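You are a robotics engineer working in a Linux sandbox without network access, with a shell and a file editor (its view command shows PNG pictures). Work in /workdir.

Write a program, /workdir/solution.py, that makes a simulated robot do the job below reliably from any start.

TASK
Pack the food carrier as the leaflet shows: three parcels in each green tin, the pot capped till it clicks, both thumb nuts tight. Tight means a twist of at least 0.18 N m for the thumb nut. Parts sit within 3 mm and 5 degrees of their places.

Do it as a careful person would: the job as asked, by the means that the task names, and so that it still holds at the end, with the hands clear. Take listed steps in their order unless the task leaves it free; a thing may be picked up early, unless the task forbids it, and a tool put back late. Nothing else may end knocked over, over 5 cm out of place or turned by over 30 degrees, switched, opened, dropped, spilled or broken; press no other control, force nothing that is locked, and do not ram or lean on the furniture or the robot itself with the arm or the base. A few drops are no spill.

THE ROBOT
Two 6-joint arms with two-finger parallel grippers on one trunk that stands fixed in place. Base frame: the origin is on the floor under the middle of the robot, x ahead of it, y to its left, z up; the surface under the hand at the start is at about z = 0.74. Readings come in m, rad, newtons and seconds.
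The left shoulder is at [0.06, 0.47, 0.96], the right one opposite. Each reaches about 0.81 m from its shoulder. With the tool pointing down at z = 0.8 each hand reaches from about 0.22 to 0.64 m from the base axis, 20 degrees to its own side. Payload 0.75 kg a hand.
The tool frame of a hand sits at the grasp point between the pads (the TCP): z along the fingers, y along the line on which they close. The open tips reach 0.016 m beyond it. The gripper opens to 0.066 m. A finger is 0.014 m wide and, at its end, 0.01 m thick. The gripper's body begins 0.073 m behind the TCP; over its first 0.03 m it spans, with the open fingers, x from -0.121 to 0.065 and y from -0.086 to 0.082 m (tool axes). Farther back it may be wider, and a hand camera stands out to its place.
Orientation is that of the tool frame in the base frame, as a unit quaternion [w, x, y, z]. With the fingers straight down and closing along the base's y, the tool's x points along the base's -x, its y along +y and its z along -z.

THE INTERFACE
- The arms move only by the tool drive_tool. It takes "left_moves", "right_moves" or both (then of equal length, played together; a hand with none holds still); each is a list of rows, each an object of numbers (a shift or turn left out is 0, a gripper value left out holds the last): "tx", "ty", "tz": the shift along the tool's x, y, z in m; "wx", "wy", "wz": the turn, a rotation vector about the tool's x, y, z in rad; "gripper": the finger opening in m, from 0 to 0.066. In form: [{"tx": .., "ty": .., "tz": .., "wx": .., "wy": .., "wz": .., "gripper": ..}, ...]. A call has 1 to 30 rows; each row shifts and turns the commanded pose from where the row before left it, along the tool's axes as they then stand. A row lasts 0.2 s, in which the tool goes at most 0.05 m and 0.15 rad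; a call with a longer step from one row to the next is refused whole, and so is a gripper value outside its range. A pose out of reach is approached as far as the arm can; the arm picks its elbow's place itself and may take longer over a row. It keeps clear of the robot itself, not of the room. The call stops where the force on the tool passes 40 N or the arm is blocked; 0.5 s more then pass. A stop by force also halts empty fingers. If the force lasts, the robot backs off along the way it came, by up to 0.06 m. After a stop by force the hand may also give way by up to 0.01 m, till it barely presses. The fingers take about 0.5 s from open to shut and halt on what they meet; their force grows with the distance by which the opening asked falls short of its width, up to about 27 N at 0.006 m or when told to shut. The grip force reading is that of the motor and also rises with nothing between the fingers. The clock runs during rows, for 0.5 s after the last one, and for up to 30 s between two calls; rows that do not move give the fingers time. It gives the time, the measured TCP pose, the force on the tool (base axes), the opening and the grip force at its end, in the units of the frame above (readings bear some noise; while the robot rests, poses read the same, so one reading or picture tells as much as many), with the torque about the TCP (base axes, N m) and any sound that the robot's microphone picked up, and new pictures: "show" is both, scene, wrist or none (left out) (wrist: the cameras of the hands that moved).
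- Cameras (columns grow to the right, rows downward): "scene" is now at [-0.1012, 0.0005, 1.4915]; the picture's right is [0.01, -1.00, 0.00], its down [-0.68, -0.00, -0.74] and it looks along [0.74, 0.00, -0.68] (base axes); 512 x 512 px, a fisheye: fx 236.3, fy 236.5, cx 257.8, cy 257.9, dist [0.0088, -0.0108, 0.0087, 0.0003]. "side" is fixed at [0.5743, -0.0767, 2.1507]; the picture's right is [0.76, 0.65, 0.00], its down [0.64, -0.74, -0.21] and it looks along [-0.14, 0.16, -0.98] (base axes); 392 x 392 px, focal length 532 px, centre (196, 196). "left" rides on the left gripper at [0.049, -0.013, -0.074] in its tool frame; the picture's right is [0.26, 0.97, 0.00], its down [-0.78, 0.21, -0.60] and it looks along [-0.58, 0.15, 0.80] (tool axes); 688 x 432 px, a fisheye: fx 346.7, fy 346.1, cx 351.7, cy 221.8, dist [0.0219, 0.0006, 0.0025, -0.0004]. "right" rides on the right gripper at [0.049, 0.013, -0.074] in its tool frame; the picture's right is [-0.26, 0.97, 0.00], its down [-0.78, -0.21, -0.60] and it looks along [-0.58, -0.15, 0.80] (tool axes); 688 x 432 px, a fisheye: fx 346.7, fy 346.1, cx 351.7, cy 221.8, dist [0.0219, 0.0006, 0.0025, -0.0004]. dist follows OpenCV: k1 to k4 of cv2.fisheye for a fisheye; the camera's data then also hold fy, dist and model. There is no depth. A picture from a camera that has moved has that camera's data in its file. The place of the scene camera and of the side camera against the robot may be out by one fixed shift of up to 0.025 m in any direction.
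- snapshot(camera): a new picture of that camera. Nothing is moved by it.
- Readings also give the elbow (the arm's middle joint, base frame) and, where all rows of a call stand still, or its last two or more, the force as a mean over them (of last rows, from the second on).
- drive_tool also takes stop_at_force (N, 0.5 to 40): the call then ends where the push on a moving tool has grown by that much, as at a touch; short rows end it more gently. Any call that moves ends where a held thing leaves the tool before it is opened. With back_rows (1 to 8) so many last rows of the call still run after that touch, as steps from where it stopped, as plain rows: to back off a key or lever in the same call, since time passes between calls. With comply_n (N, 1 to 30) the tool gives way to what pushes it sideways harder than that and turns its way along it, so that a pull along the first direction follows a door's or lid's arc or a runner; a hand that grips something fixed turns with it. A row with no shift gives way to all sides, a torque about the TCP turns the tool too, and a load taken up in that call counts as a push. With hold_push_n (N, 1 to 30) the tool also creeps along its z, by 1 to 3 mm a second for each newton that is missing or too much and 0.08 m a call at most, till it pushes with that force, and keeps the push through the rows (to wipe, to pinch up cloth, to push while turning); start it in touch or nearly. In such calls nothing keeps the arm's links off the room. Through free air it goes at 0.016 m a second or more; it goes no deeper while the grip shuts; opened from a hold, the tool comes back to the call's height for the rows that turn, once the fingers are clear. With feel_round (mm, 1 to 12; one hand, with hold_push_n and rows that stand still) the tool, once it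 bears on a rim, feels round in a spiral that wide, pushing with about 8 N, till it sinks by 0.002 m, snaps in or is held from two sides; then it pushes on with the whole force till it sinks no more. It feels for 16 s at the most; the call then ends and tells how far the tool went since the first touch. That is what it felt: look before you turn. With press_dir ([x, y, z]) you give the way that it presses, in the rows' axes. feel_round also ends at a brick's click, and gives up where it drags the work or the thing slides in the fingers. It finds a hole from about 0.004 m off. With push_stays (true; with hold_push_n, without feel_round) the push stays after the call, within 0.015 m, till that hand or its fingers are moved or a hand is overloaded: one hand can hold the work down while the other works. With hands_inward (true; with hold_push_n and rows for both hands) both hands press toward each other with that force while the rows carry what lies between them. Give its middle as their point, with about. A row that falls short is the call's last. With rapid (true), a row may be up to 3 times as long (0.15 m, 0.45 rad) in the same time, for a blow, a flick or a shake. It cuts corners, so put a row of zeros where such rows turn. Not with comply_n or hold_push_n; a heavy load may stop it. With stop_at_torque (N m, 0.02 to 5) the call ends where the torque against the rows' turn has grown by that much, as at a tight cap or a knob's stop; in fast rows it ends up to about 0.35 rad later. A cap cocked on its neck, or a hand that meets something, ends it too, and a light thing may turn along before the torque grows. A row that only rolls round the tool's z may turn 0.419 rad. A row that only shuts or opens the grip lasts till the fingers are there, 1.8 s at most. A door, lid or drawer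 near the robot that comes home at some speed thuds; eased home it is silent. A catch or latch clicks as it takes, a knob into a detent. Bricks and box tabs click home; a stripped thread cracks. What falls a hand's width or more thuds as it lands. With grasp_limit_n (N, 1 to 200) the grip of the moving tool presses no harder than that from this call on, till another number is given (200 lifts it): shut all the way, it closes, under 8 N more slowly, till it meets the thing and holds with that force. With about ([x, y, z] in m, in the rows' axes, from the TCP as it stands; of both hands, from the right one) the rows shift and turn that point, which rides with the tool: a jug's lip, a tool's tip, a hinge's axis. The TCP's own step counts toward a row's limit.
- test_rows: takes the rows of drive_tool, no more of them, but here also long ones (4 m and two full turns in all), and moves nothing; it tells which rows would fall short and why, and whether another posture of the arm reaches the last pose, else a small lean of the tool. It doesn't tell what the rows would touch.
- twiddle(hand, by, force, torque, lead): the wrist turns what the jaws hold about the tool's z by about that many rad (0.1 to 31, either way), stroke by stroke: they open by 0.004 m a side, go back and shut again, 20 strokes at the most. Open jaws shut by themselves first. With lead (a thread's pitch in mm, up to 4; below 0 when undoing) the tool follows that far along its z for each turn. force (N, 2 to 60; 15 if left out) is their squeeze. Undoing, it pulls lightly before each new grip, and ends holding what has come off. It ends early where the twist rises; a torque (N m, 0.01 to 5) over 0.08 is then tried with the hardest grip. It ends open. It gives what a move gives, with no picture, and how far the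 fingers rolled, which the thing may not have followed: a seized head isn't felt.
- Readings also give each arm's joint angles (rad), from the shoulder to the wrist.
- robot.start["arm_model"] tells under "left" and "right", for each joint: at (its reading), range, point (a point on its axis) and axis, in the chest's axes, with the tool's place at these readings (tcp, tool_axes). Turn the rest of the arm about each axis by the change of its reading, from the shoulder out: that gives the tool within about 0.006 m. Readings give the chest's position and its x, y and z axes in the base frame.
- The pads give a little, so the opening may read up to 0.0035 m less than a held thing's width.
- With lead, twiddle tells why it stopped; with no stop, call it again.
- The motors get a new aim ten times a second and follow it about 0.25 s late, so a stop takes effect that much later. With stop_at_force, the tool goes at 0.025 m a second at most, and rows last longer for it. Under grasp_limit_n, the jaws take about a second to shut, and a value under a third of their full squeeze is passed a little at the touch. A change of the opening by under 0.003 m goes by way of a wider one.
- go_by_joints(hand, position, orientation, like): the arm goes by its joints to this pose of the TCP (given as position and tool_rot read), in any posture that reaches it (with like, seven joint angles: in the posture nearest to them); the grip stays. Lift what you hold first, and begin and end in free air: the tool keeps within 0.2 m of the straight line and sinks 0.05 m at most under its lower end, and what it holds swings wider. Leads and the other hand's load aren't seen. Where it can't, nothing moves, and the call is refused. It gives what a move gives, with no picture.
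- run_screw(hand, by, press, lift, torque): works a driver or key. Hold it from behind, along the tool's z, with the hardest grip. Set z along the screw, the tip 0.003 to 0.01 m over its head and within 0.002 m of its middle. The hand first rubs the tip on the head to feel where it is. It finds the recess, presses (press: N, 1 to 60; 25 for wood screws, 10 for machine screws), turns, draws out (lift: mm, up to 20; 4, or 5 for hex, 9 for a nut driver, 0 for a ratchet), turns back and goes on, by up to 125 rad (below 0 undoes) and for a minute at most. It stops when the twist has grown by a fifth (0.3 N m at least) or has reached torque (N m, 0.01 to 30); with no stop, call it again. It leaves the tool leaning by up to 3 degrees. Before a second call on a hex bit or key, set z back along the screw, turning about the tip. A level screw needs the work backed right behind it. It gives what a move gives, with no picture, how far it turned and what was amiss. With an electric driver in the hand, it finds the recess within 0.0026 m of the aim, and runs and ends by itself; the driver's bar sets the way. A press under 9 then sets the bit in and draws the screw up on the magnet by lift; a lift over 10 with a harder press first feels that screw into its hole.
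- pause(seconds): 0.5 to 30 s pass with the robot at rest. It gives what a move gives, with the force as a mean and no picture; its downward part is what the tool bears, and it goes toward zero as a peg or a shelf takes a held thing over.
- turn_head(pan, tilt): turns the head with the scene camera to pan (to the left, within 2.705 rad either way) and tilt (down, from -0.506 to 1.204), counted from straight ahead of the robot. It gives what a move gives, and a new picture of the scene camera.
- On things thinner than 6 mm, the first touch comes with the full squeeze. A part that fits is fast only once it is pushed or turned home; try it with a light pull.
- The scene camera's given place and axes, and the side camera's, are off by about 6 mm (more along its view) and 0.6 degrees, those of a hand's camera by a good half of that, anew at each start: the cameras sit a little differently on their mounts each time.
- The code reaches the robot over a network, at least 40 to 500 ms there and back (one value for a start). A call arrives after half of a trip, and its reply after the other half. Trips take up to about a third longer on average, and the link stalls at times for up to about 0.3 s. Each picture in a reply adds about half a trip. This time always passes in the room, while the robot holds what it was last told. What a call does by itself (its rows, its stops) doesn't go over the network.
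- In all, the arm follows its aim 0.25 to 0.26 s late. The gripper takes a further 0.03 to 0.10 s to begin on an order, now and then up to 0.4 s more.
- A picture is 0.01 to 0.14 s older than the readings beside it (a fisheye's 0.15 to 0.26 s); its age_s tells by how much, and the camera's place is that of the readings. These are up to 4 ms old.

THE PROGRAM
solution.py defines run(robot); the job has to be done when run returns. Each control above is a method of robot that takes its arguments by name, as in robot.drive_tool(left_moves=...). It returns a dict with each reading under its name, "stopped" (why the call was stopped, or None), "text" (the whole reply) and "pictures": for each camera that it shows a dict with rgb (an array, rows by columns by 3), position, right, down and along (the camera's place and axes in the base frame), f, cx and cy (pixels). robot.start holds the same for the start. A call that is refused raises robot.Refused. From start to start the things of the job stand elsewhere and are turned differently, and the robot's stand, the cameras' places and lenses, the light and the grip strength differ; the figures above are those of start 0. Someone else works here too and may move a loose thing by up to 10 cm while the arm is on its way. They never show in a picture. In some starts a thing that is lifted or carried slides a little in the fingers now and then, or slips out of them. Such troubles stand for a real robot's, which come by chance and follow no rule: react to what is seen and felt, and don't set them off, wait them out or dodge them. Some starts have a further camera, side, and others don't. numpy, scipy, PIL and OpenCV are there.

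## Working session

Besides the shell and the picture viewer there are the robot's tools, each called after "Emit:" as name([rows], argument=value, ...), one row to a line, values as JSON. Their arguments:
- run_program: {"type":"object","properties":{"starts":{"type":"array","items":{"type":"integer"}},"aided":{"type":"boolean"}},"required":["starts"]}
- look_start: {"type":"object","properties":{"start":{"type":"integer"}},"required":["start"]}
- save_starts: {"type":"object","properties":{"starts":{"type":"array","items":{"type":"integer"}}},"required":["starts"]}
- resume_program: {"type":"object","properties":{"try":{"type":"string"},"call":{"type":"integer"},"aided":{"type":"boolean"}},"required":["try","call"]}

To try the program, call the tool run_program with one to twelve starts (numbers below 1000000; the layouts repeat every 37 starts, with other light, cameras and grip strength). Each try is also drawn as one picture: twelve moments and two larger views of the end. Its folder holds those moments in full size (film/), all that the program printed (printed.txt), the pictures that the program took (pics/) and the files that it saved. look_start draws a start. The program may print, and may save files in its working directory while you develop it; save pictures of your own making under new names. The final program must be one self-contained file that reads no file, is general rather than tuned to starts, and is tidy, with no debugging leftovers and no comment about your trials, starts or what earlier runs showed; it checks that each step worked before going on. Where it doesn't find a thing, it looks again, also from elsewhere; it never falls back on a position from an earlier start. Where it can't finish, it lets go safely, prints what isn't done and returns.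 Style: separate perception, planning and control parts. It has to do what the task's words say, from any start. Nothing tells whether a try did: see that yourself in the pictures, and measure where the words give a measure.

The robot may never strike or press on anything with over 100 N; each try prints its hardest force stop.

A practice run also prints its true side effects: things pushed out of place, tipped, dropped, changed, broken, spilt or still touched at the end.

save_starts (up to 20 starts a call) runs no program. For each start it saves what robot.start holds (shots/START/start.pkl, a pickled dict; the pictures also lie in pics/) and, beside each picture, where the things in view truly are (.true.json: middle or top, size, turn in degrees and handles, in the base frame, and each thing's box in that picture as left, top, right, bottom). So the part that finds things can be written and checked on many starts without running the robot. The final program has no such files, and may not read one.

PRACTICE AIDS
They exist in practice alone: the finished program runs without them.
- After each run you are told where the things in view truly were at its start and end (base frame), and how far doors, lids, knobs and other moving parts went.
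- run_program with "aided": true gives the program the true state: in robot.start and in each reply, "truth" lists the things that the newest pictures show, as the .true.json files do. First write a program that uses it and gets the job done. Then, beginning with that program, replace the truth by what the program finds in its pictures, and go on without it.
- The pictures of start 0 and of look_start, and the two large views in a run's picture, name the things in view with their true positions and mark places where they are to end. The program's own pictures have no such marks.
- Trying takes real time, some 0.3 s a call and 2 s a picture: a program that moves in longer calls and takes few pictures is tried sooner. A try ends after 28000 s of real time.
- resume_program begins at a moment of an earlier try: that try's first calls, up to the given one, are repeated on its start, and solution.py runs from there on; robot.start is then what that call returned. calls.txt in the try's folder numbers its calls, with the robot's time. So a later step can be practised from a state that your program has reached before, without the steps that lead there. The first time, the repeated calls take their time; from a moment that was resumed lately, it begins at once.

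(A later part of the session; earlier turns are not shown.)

```bash
cd /workdir && cat src/m_arm.py src/n_job.py
```

```text
# ======================================================================================
# Control: moving an arm
# ======================================================================================

class Trouble(Exception):
    """A step did not go as planned."""


class Arm:
    """Moves one arm along true poses of its tool, and keeps what it last reported."""

    ROW_KEYS = ('tx', 'ty', 'tz', 'wx', 'wy', 'wz')
    ROW_SHIFT, ROW_TURN, MOST_ROWS = 28 * MM, 0.09, 30

    def __init__(self, robot, name):
        start = robot.start
        self.robot, self.name = robot, name
        chest = pose(start['chest position'], Rotation.from_matrix(np.array(start['chest axes']).T).as_matrix())
        self.chain = Chain(start['arm_model'][name], chest)
        self._read(start)
        self.camera = HandCamera(self.chain, start['pictures'][name], self.joints)
        self.aim, self.lead = self.joints, np.zeros(6)

    def _read(self, reply):
        joints = np.array(reply[f'{self.name}_joint angles'])[self.chain.used]
        tool, jacobian = self.chain.forward(joints)
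        self.joints = joints + np.linalg.pinv(jacobian[:3]) @ (reply[f'{self.name}_position'] - tool[:3, 3])
        self.opening, self.stopped, self.text = reply[f'{self.name}_grip_width'], reply.get('stopped'), reply.get('text', '')
        self.force = np.array(reply[f'{self.name}_force'])  #dev

    @property
    def pose(self):
        return self.chain.true_forward(self.joints)[0]

    @property
    def aimed(self):
        return self.chain.true_forward(self.aim)[0]

    def rebase(self):
        """From now on, moves are counted from where the tool has got to."""
        self.aim = self.joints

    def _spaced(self, leg, pace):
        """The poses of a leg, one a row, with a gentle start and stop."""
        steps = [difference(b, a) for a, b in zip(leg, leg[1:])]
        way = np.r_[0, np.cumsum([max(np.linalg.norm(step[:3]) / self.ROW_SHIFT, np.linalg.norm(step[3:]) / self.ROW_TURN, 1e-6) for step in steps])]
        shares = np.linspace(0, 1, int(np.ceil(way[-1] / pace)) + 1)[1:]
        places = np.interp(way[-1] * shares * (0.3 + 0.7 * shares * (3 - 2 * shares)), way, np.arange(len(leg)))
        return [nudged(leg[k], steps[k] * (place - k)) for place in places for k in [min(int(place), len(steps) - 1)]]

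    def _command(self, joints, lead):
        """The pose to ask for. Friction makes each joint trail, the shoulder more the farther the arm reaches."""
        reach = flat_distance(self.chain.forward(joints)[0][:3, 3], self.chain.shoulder)
        return self.chain.forward(joints + lead * np.array([0.1, 0.1 + 1.35 * reach, 0.4, 0.08, 0.2, 0.12]) * DEG)[0]

    def _rows(self, legs, pace):
        """The rows for these legs, each a list of poses, and the aim and lead that they leave."""
        rows, aim, lead, tool = [], self.aim, self.lead, self.aimed
        command = self._command(aim, lead)
        for leg in legs:
            for tool in self._spaced([tool, *leg], pace):
                joints = self.chain.solve(tool, aim)
                if joints is None or np.abs(joints - aim).max() > 0.45 * max(pace, 1):
                    raise Trouble(f'the {self.name} arm has no smooth way there')
                aim, lead = joints, np.clip(lead + (joints - aim) / (0.05 * DEG), -1, 1)
                step = inverse(command) @ self._command(aim, lead)
                command = command @ step
                rows.append(dict(zip(self.ROW_KEYS, map(float, np.r_[step[:3, 3], rotvec_of(step)]))))
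        return rows, aim, lead

    def reaches(self, *legs):
        """Whether the robot says that it can follow these legs."""
        try:
            rows = self._rows(legs, 1.0)[0]
            rows = self._rows(legs, max(1.0, len(rows) / (self.MOST_ROWS - 2 * len(legs))))[0]
        except Trouble:
            return False
        reply = self.robot.test_rows(**{f'{self.name}_moves': rows})
        note('test', reply['text'][:200] if 'every row is in reach' not in reply['text'] else 'ok')  #dev
        return 'every row is in reach' in reply['text']

    def _drive(self, rows, **options):
        for first in range(0, len(rows), self.MOST_ROWS):
            self._read(self.robot.drive_tool(**{f'{self.name}_moves': rows[first:first + self.MOST_ROWS]}, **options))
            note_move(self)  #dev
            if self.stopped:
                self.rebase()
                break

    def follow(self, *legs, pace=1.0, opening=None, **options):
        rows, self.aim, self.lead = self._rows(legs, pace)
        if opening is not None:
            rows[0]['gripper'] = opening
        self._drive(rows + [{}], **options)

    def move(self, *goals, **options):
        self.follow(*([goal] for goal in goals), **options)

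    def settle(self, goal, tolerance=1 * MM, hop=8 * MM):
        """Brings the tool onto a pose that it is near. Each try comes from above, so that the joints lag alike."""
        for _ in range(5):
            self.rebase()
            error = difference(self.pose, goal)
            if np.hypot(*error[:2]) + 0.05 * np.linalg.norm(error[3:]) < tolerance + 0.2 * MM:
                break
            self.move(raised(goal, hop), goal)
        self.rebase()

    def grip(self, opening, **options):
        self._drive([{'gripper': opening}, {}], **options)

    def look(self):
        rgb = self.robot.snapshot(camera=self.name)['pictures'][self.name]['rgb']
        picture = Picture(self.camera, rgb, self.joints, self.opening)
        note_picture(picture)  #dev
        return picture


# ======================================================================================
# The job
# ======================================================================================

# Poses of the tool for the survey and for waiting: x, y, z, and yaw and pitch in degrees.
SURVEY_VIEWS = {
    'left': [(0.32, 0.15, 1.02, 0, -10), (0.42, 0.05, 0.97, 80, 0), (0.48, 0.30, 0.97, 90, 0), (0.34, 0.45, 1.02, 0, -15),
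             (0.46, 0.62, 0.97, -80, 0), (0.46, 0.36, 1.0, -150, 0), (0.32, 0.40, 0.96, -80, 0)],
    'right': [(0.33, -0.30, 1.02, 0, -15), (0.48, -0.25, 0.97, 10, 0), (0.48, -0.25, 0.97, 90, 0), (0.32, -0.22, 0.97, 90, 0),
              (0.32, -0.03, 0.97, 75, 10), (0.32, -0.03, 1.02, 0, -10), (0.44, -0.10, 0.98, -70, 0)],
}
WAITING = {'left': (0.33, 0.5, 1.03, 0, 0), 'right': (0.3, -0.35, 1.03, 0, 0)}
NEEDED = {FRAME: 1, GREEN_TIN: 2, SAUCE_TIN: 1, LID: 1, PARCEL: 6, POT: 1, CAP: 1, NUT: 2}

# How far a thing may be from where it is expected: shifts in mm, turns in degrees.
def spread_of(shift, lift, tilt, yaw):
    return np.array([shift * MM, shift * MM, lift * MM, tilt * DEG, tilt * DEG, yaw * DEG])


def tool_at(x, y, z, yaw, pitch):
    return tool_down((x, y, z), yaw * DEG, pitch * DEG)


class Job:
    def __init__(self, robot):
        self.arms = {name: Arm(robot, name) for name in ('left', 'right')}
        self.planner = Planner({name: arm.camera for name, arm in self.arms.items()})
        self.left = self.arms['left']
        self.ground, self.loose, self.carrier = None, [], []
        self.busy, self.held, self.grip = None, None, None
        self.done = 0

    def room(self, *without):
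        return Room(self.ground, [thing for thing in self.loose + self.carrier if thing not in without])

    def legs(self, arm, start, goal):
        body = hand_points(arm.name, WIDEST_OPENING if self.held is None else round(arm.opening, 3))
        if self.held:
            body = np.vstack([body, apply(inverse(self.grip), foot_points(self.held.kind))])
        return route(self.planner.reaches[arm.name], self.room(self.held), body, start, goal)

    def travel(self, arm, goal, **options):
        if self.busy not in (None, arm):
            self.travel(self.busy, tool_at(*WAITING[self.busy.name]))
        self.busy = arm
        legs = self.legs(arm, arm.aimed, goal)
        if not arm.reaches(*legs):
            raise Trouble(f'the {arm.name} arm cannot go there')
        arm.follow(*legs, **options)
        self.check(arm)
        arm.rebase()

    def check(self, arm):
        if self.held:
            self.held.pose = arm.pose @ inverse(self.grip)
        if arm.stopped:
            raise Trouble(f'the {arm.name} arm was stopped: {arm.stopped}')

    def survey(self):
        survey = Survey([arm.camera for arm in self.arms.values()])
        self.busy = self.arms['right']
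        for name, views in SURVEY_VIEWS.items():
            for view in views:
                self.travel(self.arms[name], tool_at(*view))
                survey.add(self.arms[name].look())
                for arm in self.arms.values():
                    arm.rebase()
        things = survey.settle()
        self.ground = Ground(survey.pictures)
        things = [thing for thing in things if not self.ground.behind_leaflet(thing.position)]
        for kind, count in NEEDED.items():
            self.loose += [thing for thing in things if thing.kind is kind][:count]
        note('found', [(t.kind.name, t.votes) for t in things])  #dev
        frame = [thing for thing in self.loose if thing.kind is FRAME][0]
        self.loose.remove(frame)
        self.carrier = [frame]
        for thing in self.loose:
            if thing.kind not in ROUND_PARTS:
                thing.pose = at_height(thing.pose, self.ground.level(thing.position))

    def look_at(self, arm, point, distance, yaw, aside=18 * DEG):
        view = self.planner.view(arm.name, self.room(), point, distance, yaw, aside)
        if view is None:
            raise Trouble('there is no place to look from')
        self.travel(arm, view, opening=WIDEST_OPENING)
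        return arm.look()

    def inspect(self):
        frame = self.carrier[0]
        shoulder = self.left.chain.shoulder
        outward = np.arctan2(*(frame.position - shoulder)[1::-1])
        yaw = outward + wrapped(yaw_of(frame.pose) + np.pi / 2 - outward, np.pi)
        picture = self.look_at(self.left, frame.position + UP * S.rod_z, 0.15, yaw, 17 * DEG)
        return picture

    def pick_up(self, arm, thing, grip):
        way = HANDLING[thing.kind]
        tool = thing.pose @ grip
        if thing.kind in ROUND_PARTS:
            picture = self.look_at(arm, thing.position + UP * thing.kind.level, 0.25, np.arctan2(-tool[0, 1], tool[1, 1]), 20 * DEG)
        else:
            self.travel(arm, raised(tool, 60 * MM), opening=WIDEST_OPENING)
            picture = arm.look()
        if not refit(picture, [thing], spread_of(5, 0.3, 0.1, 5)):
            raise Trouble(f'the {thing.kind.name} is not where it was')
        note_thing('seen', thing)  #dev
        above = thing.kind.height - way.tips + 10 * MM
        if thing.kind in ROUND_PARTS:
            arm.follow(*self.legs(arm, arm.aimed, raised(thing.pose @ grip, above)), opening=way.opening)
        else:
            arm.move(raised(thing.pose @ grip, above), opening=way.opening)
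        arm.settle(raised(thing.pose @ grip, above), 2 * MM)
        if not refit(arm.look(), [thing], spread_of(2, 0.3, 0.1, 0.3 if thing.kind in ROUND_PARTS else 2), least=0.15):
            raise Trouble(f'the {thing.kind.name} is not where it was')
        note_thing('near', thing)  #dev
        arm.settle(raised(thing.pose @ grip, above), 1.5 * MM)
        arm.move(thing.pose @ grip, pace=0.4)
        self.check(arm)
        arm.grip(0.0, grasp_limit_n=way.force)
        if not way.widths[0] < arm.opening < way.widths[1]:
            raise Trouble(f'the fingers missed the {thing.kind.name}')
        self.held, self.grip = thing, inverse(thing.pose) @ arm.pose
        arm.move(raised(thing.pose @ grip, 40 * MM), pace=0.5)
        self.check(arm)
        self.measure_held(arm)

    def measure_held(self, arm):
        picture, thing = arm.look(), self.held
        thing.pose = arm.pose @ inverse(self.grip)
        pad = apply(arm.pose, (PAD_X, 0, FINGERTIP_Z - 4 * MM))
        seen = refit(picture, [thing], spread_of(1.0, 2, 4, 4), pad, reaches=(8, 5, 3, 3), least=0.12, rough=(24, 12, 6))
        self.grip = inverse(thing.pose) @ arm.pose
        note_thing('held', thing, seen)  #dev
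        kind = thing.kind
        outline = foot_points(kind)
        picture.hide(apply(thing.pose, np.vstack([outline, outline + UP * kind.level])))
        return picture

    def let_go(self, arm, opening, lift):
        thing = self.held
        thing.pose = arm.pose @ inverse(self.grip)
        arm.grip(opening)
        self.held = None
        arm.rebase()
        arm.move(raised(arm.pose, lift), pace=0.5)
        self.check(arm)

    def fetch(self, kind, goals, room, opening, steepest=np.pi):
        """Gets a part of this kind into the left hand. Returns the goal that suits the grip."""
        placings = self.planner.placings(kind, goals, room, opening, steepest)
        thing = min((t for t in self.loose if t.kind is kind), key=lambda t: flat_distance(t.position, self.carrier[0].position))
        for _ in range(4):
            spots = self.ground.free_spots(self.loose + self.carrier, max(kind.half_size) + 8 * MM)
            spots = spots[self.room(thing).gaps(spots[:, None] + UP * 12 * MM + circle(max(kind.half_size), 0, 16)[0]) > 16 * MM]
            transfer = self.planner.transfers(thing, placings, self.room(thing), spots)[0]
            arm = self.arms[transfer.arm]
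            note('plan', kind.name, transfer.arm, 'relay' if transfer.is_relay else 'direct', transfer.cost, 'tilt', tilt_of(transfer.grip) / DEG, 'grip', transfer.grip[:3, 3] * 1e3, 'goal', transfer.goal[:3, 3] * 1e3)  #dev
            self.pick_up(arm, thing, transfer.grip)
            if not transfer.is_relay:
                return thing, transfer.goal
            self.travel(arm, raised(transfer.goal @ self.grip, 20 * MM))
            self.measure_held(arm)
            arm.move(transfer.goal @ self.grip, pace=0.3)
            self.let_go(arm, HANDLING[kind].opening, kind.height + 20 * MM)
            thing.pose = upright(*thing.position[:2], transfer.goal[2, 3], yaw_of(thing.pose))
        raise Trouble(f'the {kind.name} could not be brought within reach')

    def top(self):
        return [t for t in self.carrier if t.kind in ROUND_PARTS][-1]

    def aim_over(self, base, place, height, tolerance, shown=None):
        """Holds the thing this high over its place on a part of the carrier."""
        arm = self.left
        arm.move(raised(base.pose @ place @ self.grip, height), pace=0.4)
        arm.settle(raised(base.pose @ place @ self.grip, height), 2 * MM)
        picture = self.measure_held(arm)
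        refit(picture, self.carrier, spread_of(1.0, 0.1, 0.01, 0.01), shown=shown or [self.top()], least=0.08, reaches=(6, 3, 3))
        note_thing('base', base)  #dev
        arm.settle(raised(base.pose @ place @ self.grip, height), tolerance)

    def packed(self, thing, goal, spread):
        self.loose.remove(thing)
        self.carrier.append(thing)
        thing.pose = goal
        picture = self.inspect()
        refit(picture, [thing], spread)
        note_thing('packed', thing, md(difference(thing.pose, goal)))  #dev
        self.refit_frame(picture)

    def stack(self, kind):
        arm, frame = self.left, self.carrier[0]
        z = 7 * MM + 38 * MM * (sum(t.kind in ROUND_PARTS for t in self.carrier) - 1)
        goals = np.array([frame.pose @ upright(0, 0, z, yaw) for yaw in BOTH_WAYS])
        thing, goal = self.fetch(kind, goals, Room(self.ground, [frame]), 20 * MM)
        place = inverse(frame.pose) @ goal
        touch = S.rod_z - z - (0 if kind is LID else S.ear_z - 6 * MM)
        self.travel(arm, raised(frame.pose @ place @ self.grip, S.rod_z - z + (20 if kind is LID else 8) * MM))
        self.measure_held(arm)
        for attempt in range(4):
            self.aim_over(frame, place, touch + 10 * MM, 0.7 * MM)
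            tool, before = frame.pose @ place @ self.grip, self.grip
            arm.move(raised(tool, touch + 2 * MM), pace=0.2)
            shares = np.linspace(0, 1, 25)[1:]
            radii = attempt * 1 * MM * np.minimum(1, 4 * np.minimum(shares, 1 - shares))
            arm.follow([shifted(tool, heading(4 * np.pi * share) * radius + UP * (touch + 2 * MM - 9 * MM * share)) for share, radius in zip(shares, radii)], pace=0.05)
            self.check(arm)
            self.measure_held(arm)
            moved = difference(inverse(self.grip), inverse(before))
            ears = apply(thing.pose, [(side * S.rod_x, 0, 0) for side in (-1, 1)])[:, 2] - (frame.position[2] + z + touch)
            note('threaded', attempt, md(moved), ears * 1e3)  #dev
            if ears.max() < -3.5 * MM and np.linalg.norm(moved[3:5]) < 2 * DEG:
                break
        else:
            raise Trouble('no thread')
        arm.move(raised(frame.pose @ place @ self.grip, 1 * MM), pace=0.3)
        self.check(arm)
        self.measure_held(arm)
        self.let_go(arm, 20 * MM, 45 * MM)
        self.packed(thing, frame.pose @ place, spread_of(2, 0.5, 0.3, 2))

    def refit_frame(self, picture):
        frame = self.carrier[0]
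        frame.expect(frame.pose, spread_of(3, 0.1, 0.02, 2))
        sighting = Sighting(picture, frame, None if len(self.carrier) == 1 else ('tip',))
        fit([sighting], [frame], (6, 4, 3, 3))
        note_fit(sighting)  #dev
        note_thing('frame', frame, sighting.support('tip')[0])  #dev

    def put_in(self, kind, base, places, drop, spare, steepest=np.pi):
        arm = self.left
        goals = np.array([base.pose @ raised(place, drop) for place in places])
        thing, goal = self.fetch(kind, goals, Room(self.ground, self.carrier[:1]), max(HANDLING[kind].widths) + spare, steepest)
        place = inverse(base.pose) @ goal
        self.travel(arm, raised(goal @ self.grip, 45 * MM))
        self.measure_held(arm)
        return thing, place

    def lay_parcel(self, lane):
        arm, tin = self.left, self.top()
        drop = 6 * MM if lane == 0 and len(self.carrier) == 2 else 3 * MM
        thing, place = self.put_in(PARCEL, tin, [upright(0, lane * 35 * MM, 4.5 * MM, yaw) for yaw in BOTH_WAYS], drop, 2 * MM)
        self.aim_over(tin, place, 18 * MM, 0.8 * MM)
        arm.move(tin.pose @ place @ self.grip, pace=0.25)
        self.check(arm)
        self.let_go(arm, arm.opening + 5 * MM, 45 * MM)
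        self.packed(thing, raised(tin.pose @ place, -drop), spread_of(3, 0.3, 0.3, 4))

    def seat_pot(self):
        arm, tin = self.left, self.top()
        thing, place = self.put_in(POT, tin, [upright(0, 0, 4.5 * MM, yaw) for yaw in ANY_YAW], 0.5 * MM, 6 * MM, 21 * DEG)
        self.aim_over(tin, place, 16 * MM, 0.7 * MM)
        arm.move(tin.pose @ place @ self.grip, pace=0.2)
        self.check(arm)
        self.measure_held(arm)
        self.let_go(arm, arm.opening + 10 * MM, 45 * MM)
        self.packed(thing, tin.pose @ place, spread_of(3, 2, 1, 1))

    def cap_pot(self):
        arm, pot = self.left, self.carrier[-1]
        thing, place = self.put_in(CAP, pot, [upright(0, 0, 18 * MM, yaw) for yaw in ANY_YAW], 0, 6 * MM, 21 * DEG)
        self.aim_over(pot, place, 22 * MM, 0.7 * MM, [self.top(), pot])
        for height in (9, 6, 4, 2, 0, -2, -4, -7):
            arm.move(raised(pot.pose @ place @ self.grip, height * MM), pace=0.15)
            note(height, arm.text[-150:] if 'click' in arm.text else '')  #dev
            self.check(arm)
            if 'click' in arm.text:
                break
        self.measure_held(arm)
        self.let_go(arm, 64 * MM, 45 * MM)
        self.packed(thing, pot.pose @ place, spread_of(3, 3, 3, 1))

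    def screw(self, side):
        arm, frame = self.left, self.carrier[0]
        places = [upright(side * S.rod_x, 0, S.rod_z, yaw) for yaw in ANY_YAW]
        thing, place = self.put_in(NUT, frame, places, 0, 8 * MM, 1 * DEG)
        self.aim_over(frame, place, 8 * MM, 0.5 * MM)
        for height in (2, 0, -2, -4, -6):
            arm.move(raised(frame.pose @ place @ self.grip, height * MM), pace=0.15)
            self.check(arm)
        self.measure_held(arm)
        checkpoint('nut on', self)  #dev
        for _ in range(5):
            arm._read(arm.robot.twiddle(hand='left', by=6.28, force=15, torque=0.25, lead=1.0))
            note_move(arm)
            note(arm.text[:400])
            arm.look()
            note_thing('nut', thing, truth_of(NUT, thing.position)['foot_top_z'], truth_of(NUT, thing.position)['yaw'])
            if arm.stopped:
                break
        arm.rebase()
        self.let_go(arm, 42 * MM, 45 * MM)
        self.packed(thing, thing.pose, spread_of(3, 5, 1, 1))

    def steps(self):
        parcels = [functools.partial(self.lay_parcel, lane) for lane in (0, -1, 1)]
        tin = functools.partial(self.stack, GREEN_TIN)
        return [tin, *parcels, tin, *parcels, lambda: self.stack(SAUCE_TIN), self.seat_pot, self.cap_pot, lambda: self.stack(LID),
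                lambda: self.screw(-1), lambda: self.screw(1)]

    def work(self):
        for step in self.steps()[self.done:]:
            checkpoint(f'step {self.done}', self)  #dev
            step()
            self.done += 1


def run(robot):
    job = Job(robot)
    job.survey()
    job.refit_frame(job.inspect())
    job.work()
```

```bash
cd /workdir && cat src/e_fit.py src/f_detect.py
```

```text
# ======================================================================================
# Perception: fitting outlines to pictures
# ======================================================================================

ON_TABLE = np.array([30 * MM, 30 * MM, 0.3 * MM, 0.1 * DEG, 0.1 * DEG, 30 * DEG])
ON_TABLE_OR_TRAY = np.array([30 * MM, 30 * MM, 3 * MM, 0.1 * DEG, 0.1 * DEG, 30 * DEG])
ROUGHLY_ON_TABLE = np.array([30 * MM, 30 * MM, 20 * MM, 4 * DEG, 4 * DEG, 30 * DEG])


class Thing(Estimate):
    """A part, and where it is believed to be."""

    def __init__(self, kind, expected, spread=ON_TABLE):
        super().__init__(expected, spread)
        self.kind = kind

    @property
    def position(self):
        return self.pose[:3, 3]

    def curves(self, picture, names=None):
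        eye = apply(inverse(self.pose), picture.eye[:3, 3])
        return [c for c in self.kind.outline(eye) if len(c.points) and (names is None or c.name in names)]


class Group(Estimate):
    """Things that move as one, about a pivot."""

    def __init__(self, things, pivot, spread):
        super().__init__(pose(pivot), spread)
        self.members = [(thing, inverse(self.pose) @ thing.pose) for thing in things]

    def move(self, step):
        super().move(step)
        for thing, offset in self.members:
            thing.pose = self.pose @ offset


def edge_profiles(picture, placed, curve, steps):
    """The fall of the curve's channel across it, at these steps along its normals in the picture."""
    spots = picture.project(apply(placed, curve.points))
    ahead = unit(picture.project(apply(placed, curve.points + curve.tangents * 0.1 * MM)) - spots)
    normals = ahead[:, ::-1] * (-1, 1)
    wide = np.r_[steps[0] - 1, steps[0] - 0.5, steps, steps[-1] + 0.5, steps[-1] + 1]
    colours, clear = picture.sample(spots[:, None] + normals[:, None] * wide[None, :, None])
    values = colours @ np.array(Picture.CHANNELS[curve.channel])
    if curve.name == 'finger':
        return spots, normals, (values[:, :-4] - values[:, 4:]) * (values[:, :-4] > -0.6) / (0.5 - values[:, :-4])
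    return spots, normals, np.where(clear[:, 2:-2], values[:, :-4] - values[:, 4:], np.nan)


class Sighting:
    """The edges of a thing as one picture shows them. Without a thing, those of the camera's own fingers."""

    EDGE_NOISE, EDGE_BIAS = 0.6, 0.3

    def __init__(self, picture, thing=None, names=None, group=None):
        self.picture, self.thing, self.names, self.group = picture, thing, names, group

    @property
    def placed(self):
        return self.thing.pose if self.thing else self.picture.tool

    def measure(self, reach):
        """Looks for each edge up to so many pixels from where it should be."""
        picture, placed = self.picture, self.placed
        curves = self.thing.curves(picture, self.names) if self.thing else finger_outline(picture.opening)
        found, eye = [], picture.eye[:3, 3]
        for group, curve in enumerate(curves):
            span = min(reach, max(2.0, curve.reach * picture.lens.focal[0] / np.linalg.norm(apply(placed, curve.points[0]) - eye)))
            steps = np.arange(-np.ceil(span) - 1, np.ceil(span) + 1.1, 0.5)
            spots, normals, falls = edge_profiles(picture, placed, curve, steps)
            rows, visible = np.arange(len(spots)), np.isfinite(falls[:, len(steps) // 2])
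            best = 2 + np.argmax(np.nan_to_num(falls * (1 - 0.4 * (steps / (span + 1)) ** 2))[:, 2:-2], 1)
            around = np.stack([falls[rows, best + k] for k in (-2, 0, 2)])
            low, peak, high = np.nan_to_num(around)
            good = np.isfinite(around).all(0) & (peak > curve.contrast / 2) & (peak >= low) & (peak >= high)
            offsets = steps[best] + np.clip((high - low) / (2 * (2 * peak - low - high) + 1e-9), -0.5, 0.5)
            weights = good * np.clip(peak / curve.contrast, 0, 1) ** 2
            found.append((curve.points, spots + normals * offsets[:, None], normals, weights, visible,
                          np.full(len(rows), group), np.full(len(rows), curve.name)))
        self.points, self.spots, self.normals, self.weights, self.visible, self.groups, self.labels = (np.concatenate(f) for f in zip(*found))

    def misses(self):
        """How many pixels each edge should lie outside of where it was seen."""
        return ((self.picture.project(apply(self.placed, self.points)) - self.spots) * self.normals).sum(1)

    def support(self, *names, within=1.5):
        """The share of these edges that fit, among all of them and among those in view."""
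        chosen = np.isin(self.labels, names or ('rim',))
        fitting = (chosen & (self.weights > 0.25) & (np.abs(self.misses()) < within)).sum()
        return fitting / max(chosen.sum(), 1), fitting / max((chosen & self.visible).sum(), 1)

    def verdict(self):
        """1 if the picture shows the thing where it is believed to be, -1 if it shows that it isn't there, else 0."""
        self.measure(3)
        of_all, of_visible = self.support(within=2.0)
        if of_all > 0.4 and of_visible > 0.65:
            return 1
        return -1 if of_visible < 0.35 and self.visible[self.labels == 'rim'].mean() > 0.6 else 0

    def equations(self, tolerance):
        """The normal equations for a step of the thing; each curve may look a little fat or thin as a whole."""
        picture, placed = self.picture, self.placed
        points = apply(placed, self.points)
        pixels = picture.project(points[:, None] + np.eye(4, 3) * 1e-5)
        slopes = ((pixels[:, :3] - pixels[:, 3:]) * self.normals[:, None]).sum(2) / 1e-5
        misses = ((pixels[:, 3] - self.spots) * self.normals).sum(1)
        weights = self.weights / (1 + (misses / tolerance) ** 2) ** 2 / (self.EDGE_NOISE * max(1, tolerance / 2)) ** 2
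        rows = np.c_[slopes, np.cross(points - placed[:3, 3], slopes), misses]
        normal = rows.T @ (rows * weights[:, None])
        for group in np.unique(self.groups):
            share = weights * (self.groups == group)
            normal -= np.outer(share @ rows, share @ rows) / (share.sum() + self.EDGE_BIAS ** -2)
        return normal[:6, :6], normal[:6, 6]

    def links(self):
        """For each estimate that matters here, the step of the thing that would look like its own step."""
        picture, origin = self.picture, self.placed[:3, 3]
        tool, jacobian = picture.arm_state()

        def seen_from(pivot):
            matrix = -np.eye(6)
            matrix[:3, 3:] = np.cross(np.eye(3), origin - pivot)
            return matrix

        links = [(picture.camera.mount, seen_from(picture.eye[:3, 3]) @ np.kron(np.eye(2), tool[:3, :3]))]
        if self.thing:
            at_tool = seen_from(tool[:3, 3])
            chain = picture.camera.chain
            links += [(self.thing, np.eye(6)), (picture.wobble, at_tool), (chain.offsets, at_tool @ jacobian), (chain.base, seen_from(chain.shoulder))]
        if self.group:
            links.append((self.group, -seen_from(self.group.pose[:3, 3])))
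        return links


def adjust(sightings, free, tolerance, rounds=3):
    """Moves the free estimates so that the measured edges fit. Returns their remaining uncertainty."""
    place = {id(estimate): slice(6 * k, 6 * k + 6) for k, estimate in enumerate(free)}
    trust = np.concatenate([estimate.spread for estimate in free]) ** -2.0
    for _ in range(rounds):
        matrix, slope = np.diag(trust), trust * np.concatenate([estimate.error() for estimate in free])
        for sighting in sightings:
            normal, pull = sighting.equations(tolerance)
            links = [(place[id(estimate)], link) for estimate, link in sighting.links() if id(estimate) in place]
            for rows, left in links:
                slope[rows] += left.T @ pull
                for columns, right in links:
                    matrix[rows, columns] += left.T @ normal @ right
        step = -np.linalg.solve(matrix, slope)
        for estimate in free:
            estimate.move(step[place[id(estimate)]])
    return np.sqrt(np.diag(np.linalg.inv(matrix))).reshape(-1, 6)


def fit(sightings, free, reaches=(10, 5, 3, 3)):
    """Measures and adjusts in turn, looking less and less far."""
    for reach in reaches:
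        for sighting in sightings:
            sighting.measure(reach)
        doubt = adjust(sightings, free, max(1.2, reach * 0.6) if reach > 3 else 1.2)
    return doubt


def find_yaw(thing, pictures):
    """Turns a round thing to where its ears or tabs show best. Returns how well they stand out."""
    angles = np.arange(0, np.pi, 2 * DEG)
    scores, counts = np.zeros(len(angles)), np.zeros(len(angles))
    for picture in pictures:
        eye = picture.eye[:3, 3]
        for k, angle in enumerate(angles):
            placed = thing.pose @ upright(0, 0, 0, angle)
            curves = [c for c in thing.kind.outline(apply(inverse(placed), eye)) if c.name in thing.kind.yaw_marks]
            merged = Curve('', *joined(*((c.points, c.tangents) for c in curves)), 'bright', 0.1)
            falls = edge_profiles(picture, placed, merged, np.arange(-1, 1.1, 0.5))[2].mean(1)
            scores[k] += np.nansum(np.tanh(falls / merged.contrast))
            counts[k] += np.isfinite(falls).sum()
    scores /= counts + 20
    thing.pose = thing.expected = thing.pose @ upright(0, 0, 0, angles[np.argmax(scores)])
    return scores.max()


# ======================================================================================
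# Perception: finding the parts
# ======================================================================================

def shades(colours):
    """Brightness, and how red against green and how yellow against blue a colour is."""
    red, green, blue = np.moveaxis(colours, -1, 0)
    bright = (red + green + blue) / 3 + 1e-3
    return bright, (red - green) / bright, ((red + green) / 2 - blue) / bright


def is_mint(bright, red, yellow):
    return (red < -0.04) & (yellow > -0.02) & (yellow < 0.25) & (bright > 0.45) & (bright < 1.3)


def is_pale_mint(bright, red, yellow):
    return (red < -0.025) & (yellow > -0.02) & (yellow < 0.2) & (bright > 1.12)


def is_golden(bright, red, yellow):
    return (yellow > 0.3) & (red > 0.0) & (red < 0.7 * yellow)


def is_brass(bright, red, yellow):
    return (yellow > np.where(bright > 1.3, 0.13, 0.4)) & (red > -0.03) & (red < 0.66 * yellow)


def is_steel(bright, red, yellow):
    return ((bright > 1.3) | (red > 0.025)) & (bright > 0.7) & (red > -0.02) & (red < 0.12) & (np.abs(yellow) < 0.16)


def is_leaf(bright, red, yellow):
    return (yellow > 0.19) & (red < 0.03) & (red > -0.6 * yellow) & (bright > 0.17)


def is_red(bright, red, yellow):
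    return (red > 0.14) & (yellow < red)


@dataclass(frozen=True)
class Kind:
    """A kind of part. From above it shows as a patch of its colour, of this half length and width, at this height."""
    name: str
    outline: object
    has_colour: object
    half_size: tuple
    level: float
    height: float
    yaw_marks: tuple = ()

    @property
    def spread(self):
        return ON_TABLE if self.yaw_marks else ON_TABLE_OR_TRAY


EARS = ('ear', 'hole')
FRAME = Kind('frame', frame_outline, is_steel, (70 * MM,), 3 * MM, 138 * MM, ('tab',))
GREEN_TIN = Kind('green tin', ribbed_tin_outline, is_mint, (63.5 * MM,), 36 * MM, 38 * MM, EARS)
SAUCE_TIN = Kind('yellow tin', tin_outline, is_golden, (63.5 * MM,), 36 * MM, 38 * MM, EARS)
LID = Kind('lid', lid_outline, is_pale_mint, (63 * MM,), 8 * MM, 44 * MM, EARS)
PARCEL = Kind('parcel', parcel_outline, is_leaf, (33 * MM, 15.5 * MM), 10 * MM, 17 * MM)
POT = Kind('pot', pot_outline, is_red, (22 * MM,), 24 * MM, 26 * MM)
CAP = Kind('cap', cap_outline, is_red, (28 * MM,), 8 * MM, 10 * MM)
NUT = Kind('thumb nut', nut_outline, is_brass, (14 * MM,), 12 * MM, 16 * MM)
ROUND_PARTS = (FRAME, GREEN_TIN, SAUCE_TIN, LID)
KINDS = ROUND_PARTS + (PARCEL, POT, CAP, NUT)

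WORK_AREA = np.array([(0.12, -0.6), (0.82, 0.8)])


class PlanView:
    """A picture as a camera in the same place would take it looking straight down."""

    WIDEST, CELL = 1.5, 1 / 110

    def __init__(self, picture):
        self.eye = picture.eye[:3, 3]
        x, y = np.mgrid[-self.WIDEST:self.WIDEST:self.CELL, -self.WIDEST:self.WIDEST:self.CELL].astype(np.float32)
        self.rays = np.stack([x, y, 0 * x - 1], -1)
        colours, clear = picture.sample(picture.project(self.eye + self.rays))
        spots = self.spots(TABLE_Z)[..., :2]
        self.clear = clear & (np.hypot(x, y) < self.WIDEST) & (spots > WORK_AREA[0]).all(2) & (spots < WORK_AREA[1]).all(2)
        self.shades = shades(colours.astype(np.float32))

    def spots(self, z):
        return self.eye + self.rays * (self.eye[2] - z)

    def kernels(self, kind, z, yaw):
        """Masks for the inner margin of a kind's patch and for the band round it."""
        cell = self.CELL * (self.eye[2] - z)
        cells = int((max(kind.half_size) + 10 * MM) / cell)
        x, y = np.mgrid[-cells:cells + 1, -cells:cells + 1] * cell
        if len(kind.half_size) == 1:
            outside = np.hypot(x, y) - kind.half_size[0]
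        else:
            along, across = x * np.cos(yaw) + y * np.sin(yaw), y * np.cos(yaw) - x * np.sin(yaw)
            outside = np.maximum(np.abs(along) - kind.half_size[0], np.abs(across) - kind.half_size[1])
        masks = (outside < -1 * MM) & (outside > -15 * MM), (outside > 1 * MM) & (outside < 7 * MM)
        return [(mask / mask.sum()).astype(np.float32) for mask in masks]

    def patches(self, kind, foot=TABLE_Z, least=0.5):
        """The poses at which a patch of this kind's colour and shape shows, best first."""
        z = foot + kind.level
        coloured = kind.has_colour(*self.shades) & self.clear
        if coloured.sum() < 20:
            return []
        layers = np.array([coloured, self.clear], np.float32)
        yaws = [0.0] if len(kind.half_size) == 1 else np.arange(0, np.pi, 15 * DEG)
        scores = []
        for yaw in yaws:
            inner, band = (fftconvolve(layers, kernel[None], 'same', axes=(1, 2)) for kernel in self.kernels(kind, z, yaw))
            scores.append(inner[0] / np.maximum(inner[1], 0.6) - band[0] / np.maximum(band[1], 0.3))
        best, spots, found = np.max(scores, 0), self.spots(z), []
        while best.max() > least and len(found) < 10:
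            cell = np.unravel_index(np.argmax(best), best.shape)
            found.append(upright(*spots[cell][:2], foot, yaws[int(np.argmax([score[cell] for score in scores]))]))
            best[np.linalg.norm(spots - spots[cell], axis=2) < 1.8 * min(kind.half_size)] = 0
        return found


def detect(picture, kinds, spread=None, foot=TABLE_Z):
    """Sightings of all things of these kinds whose outline fits the picture."""
    view, found = PlanView(picture), []
    for kind in kinds:
        for guess in view.patches(kind, foot):
            sighting = Sighting(picture, Thing(kind, guess, ON_TABLE if spread is None else spread), ('rim',))
            fit([sighting], [sighting.thing], (12, 8, 5, 3) if kind.yaw_marks else (6, 4, 3))
            of_all, of_visible = sighting.support(within=1.5 if kind.yaw_marks else 2.5)
            if of_all > 0.45 and of_visible > 0.65:
                sighting.middle = picture.project(sighting.thing.position + UP * kind.level)
                found.append(sighting)
    return found
```

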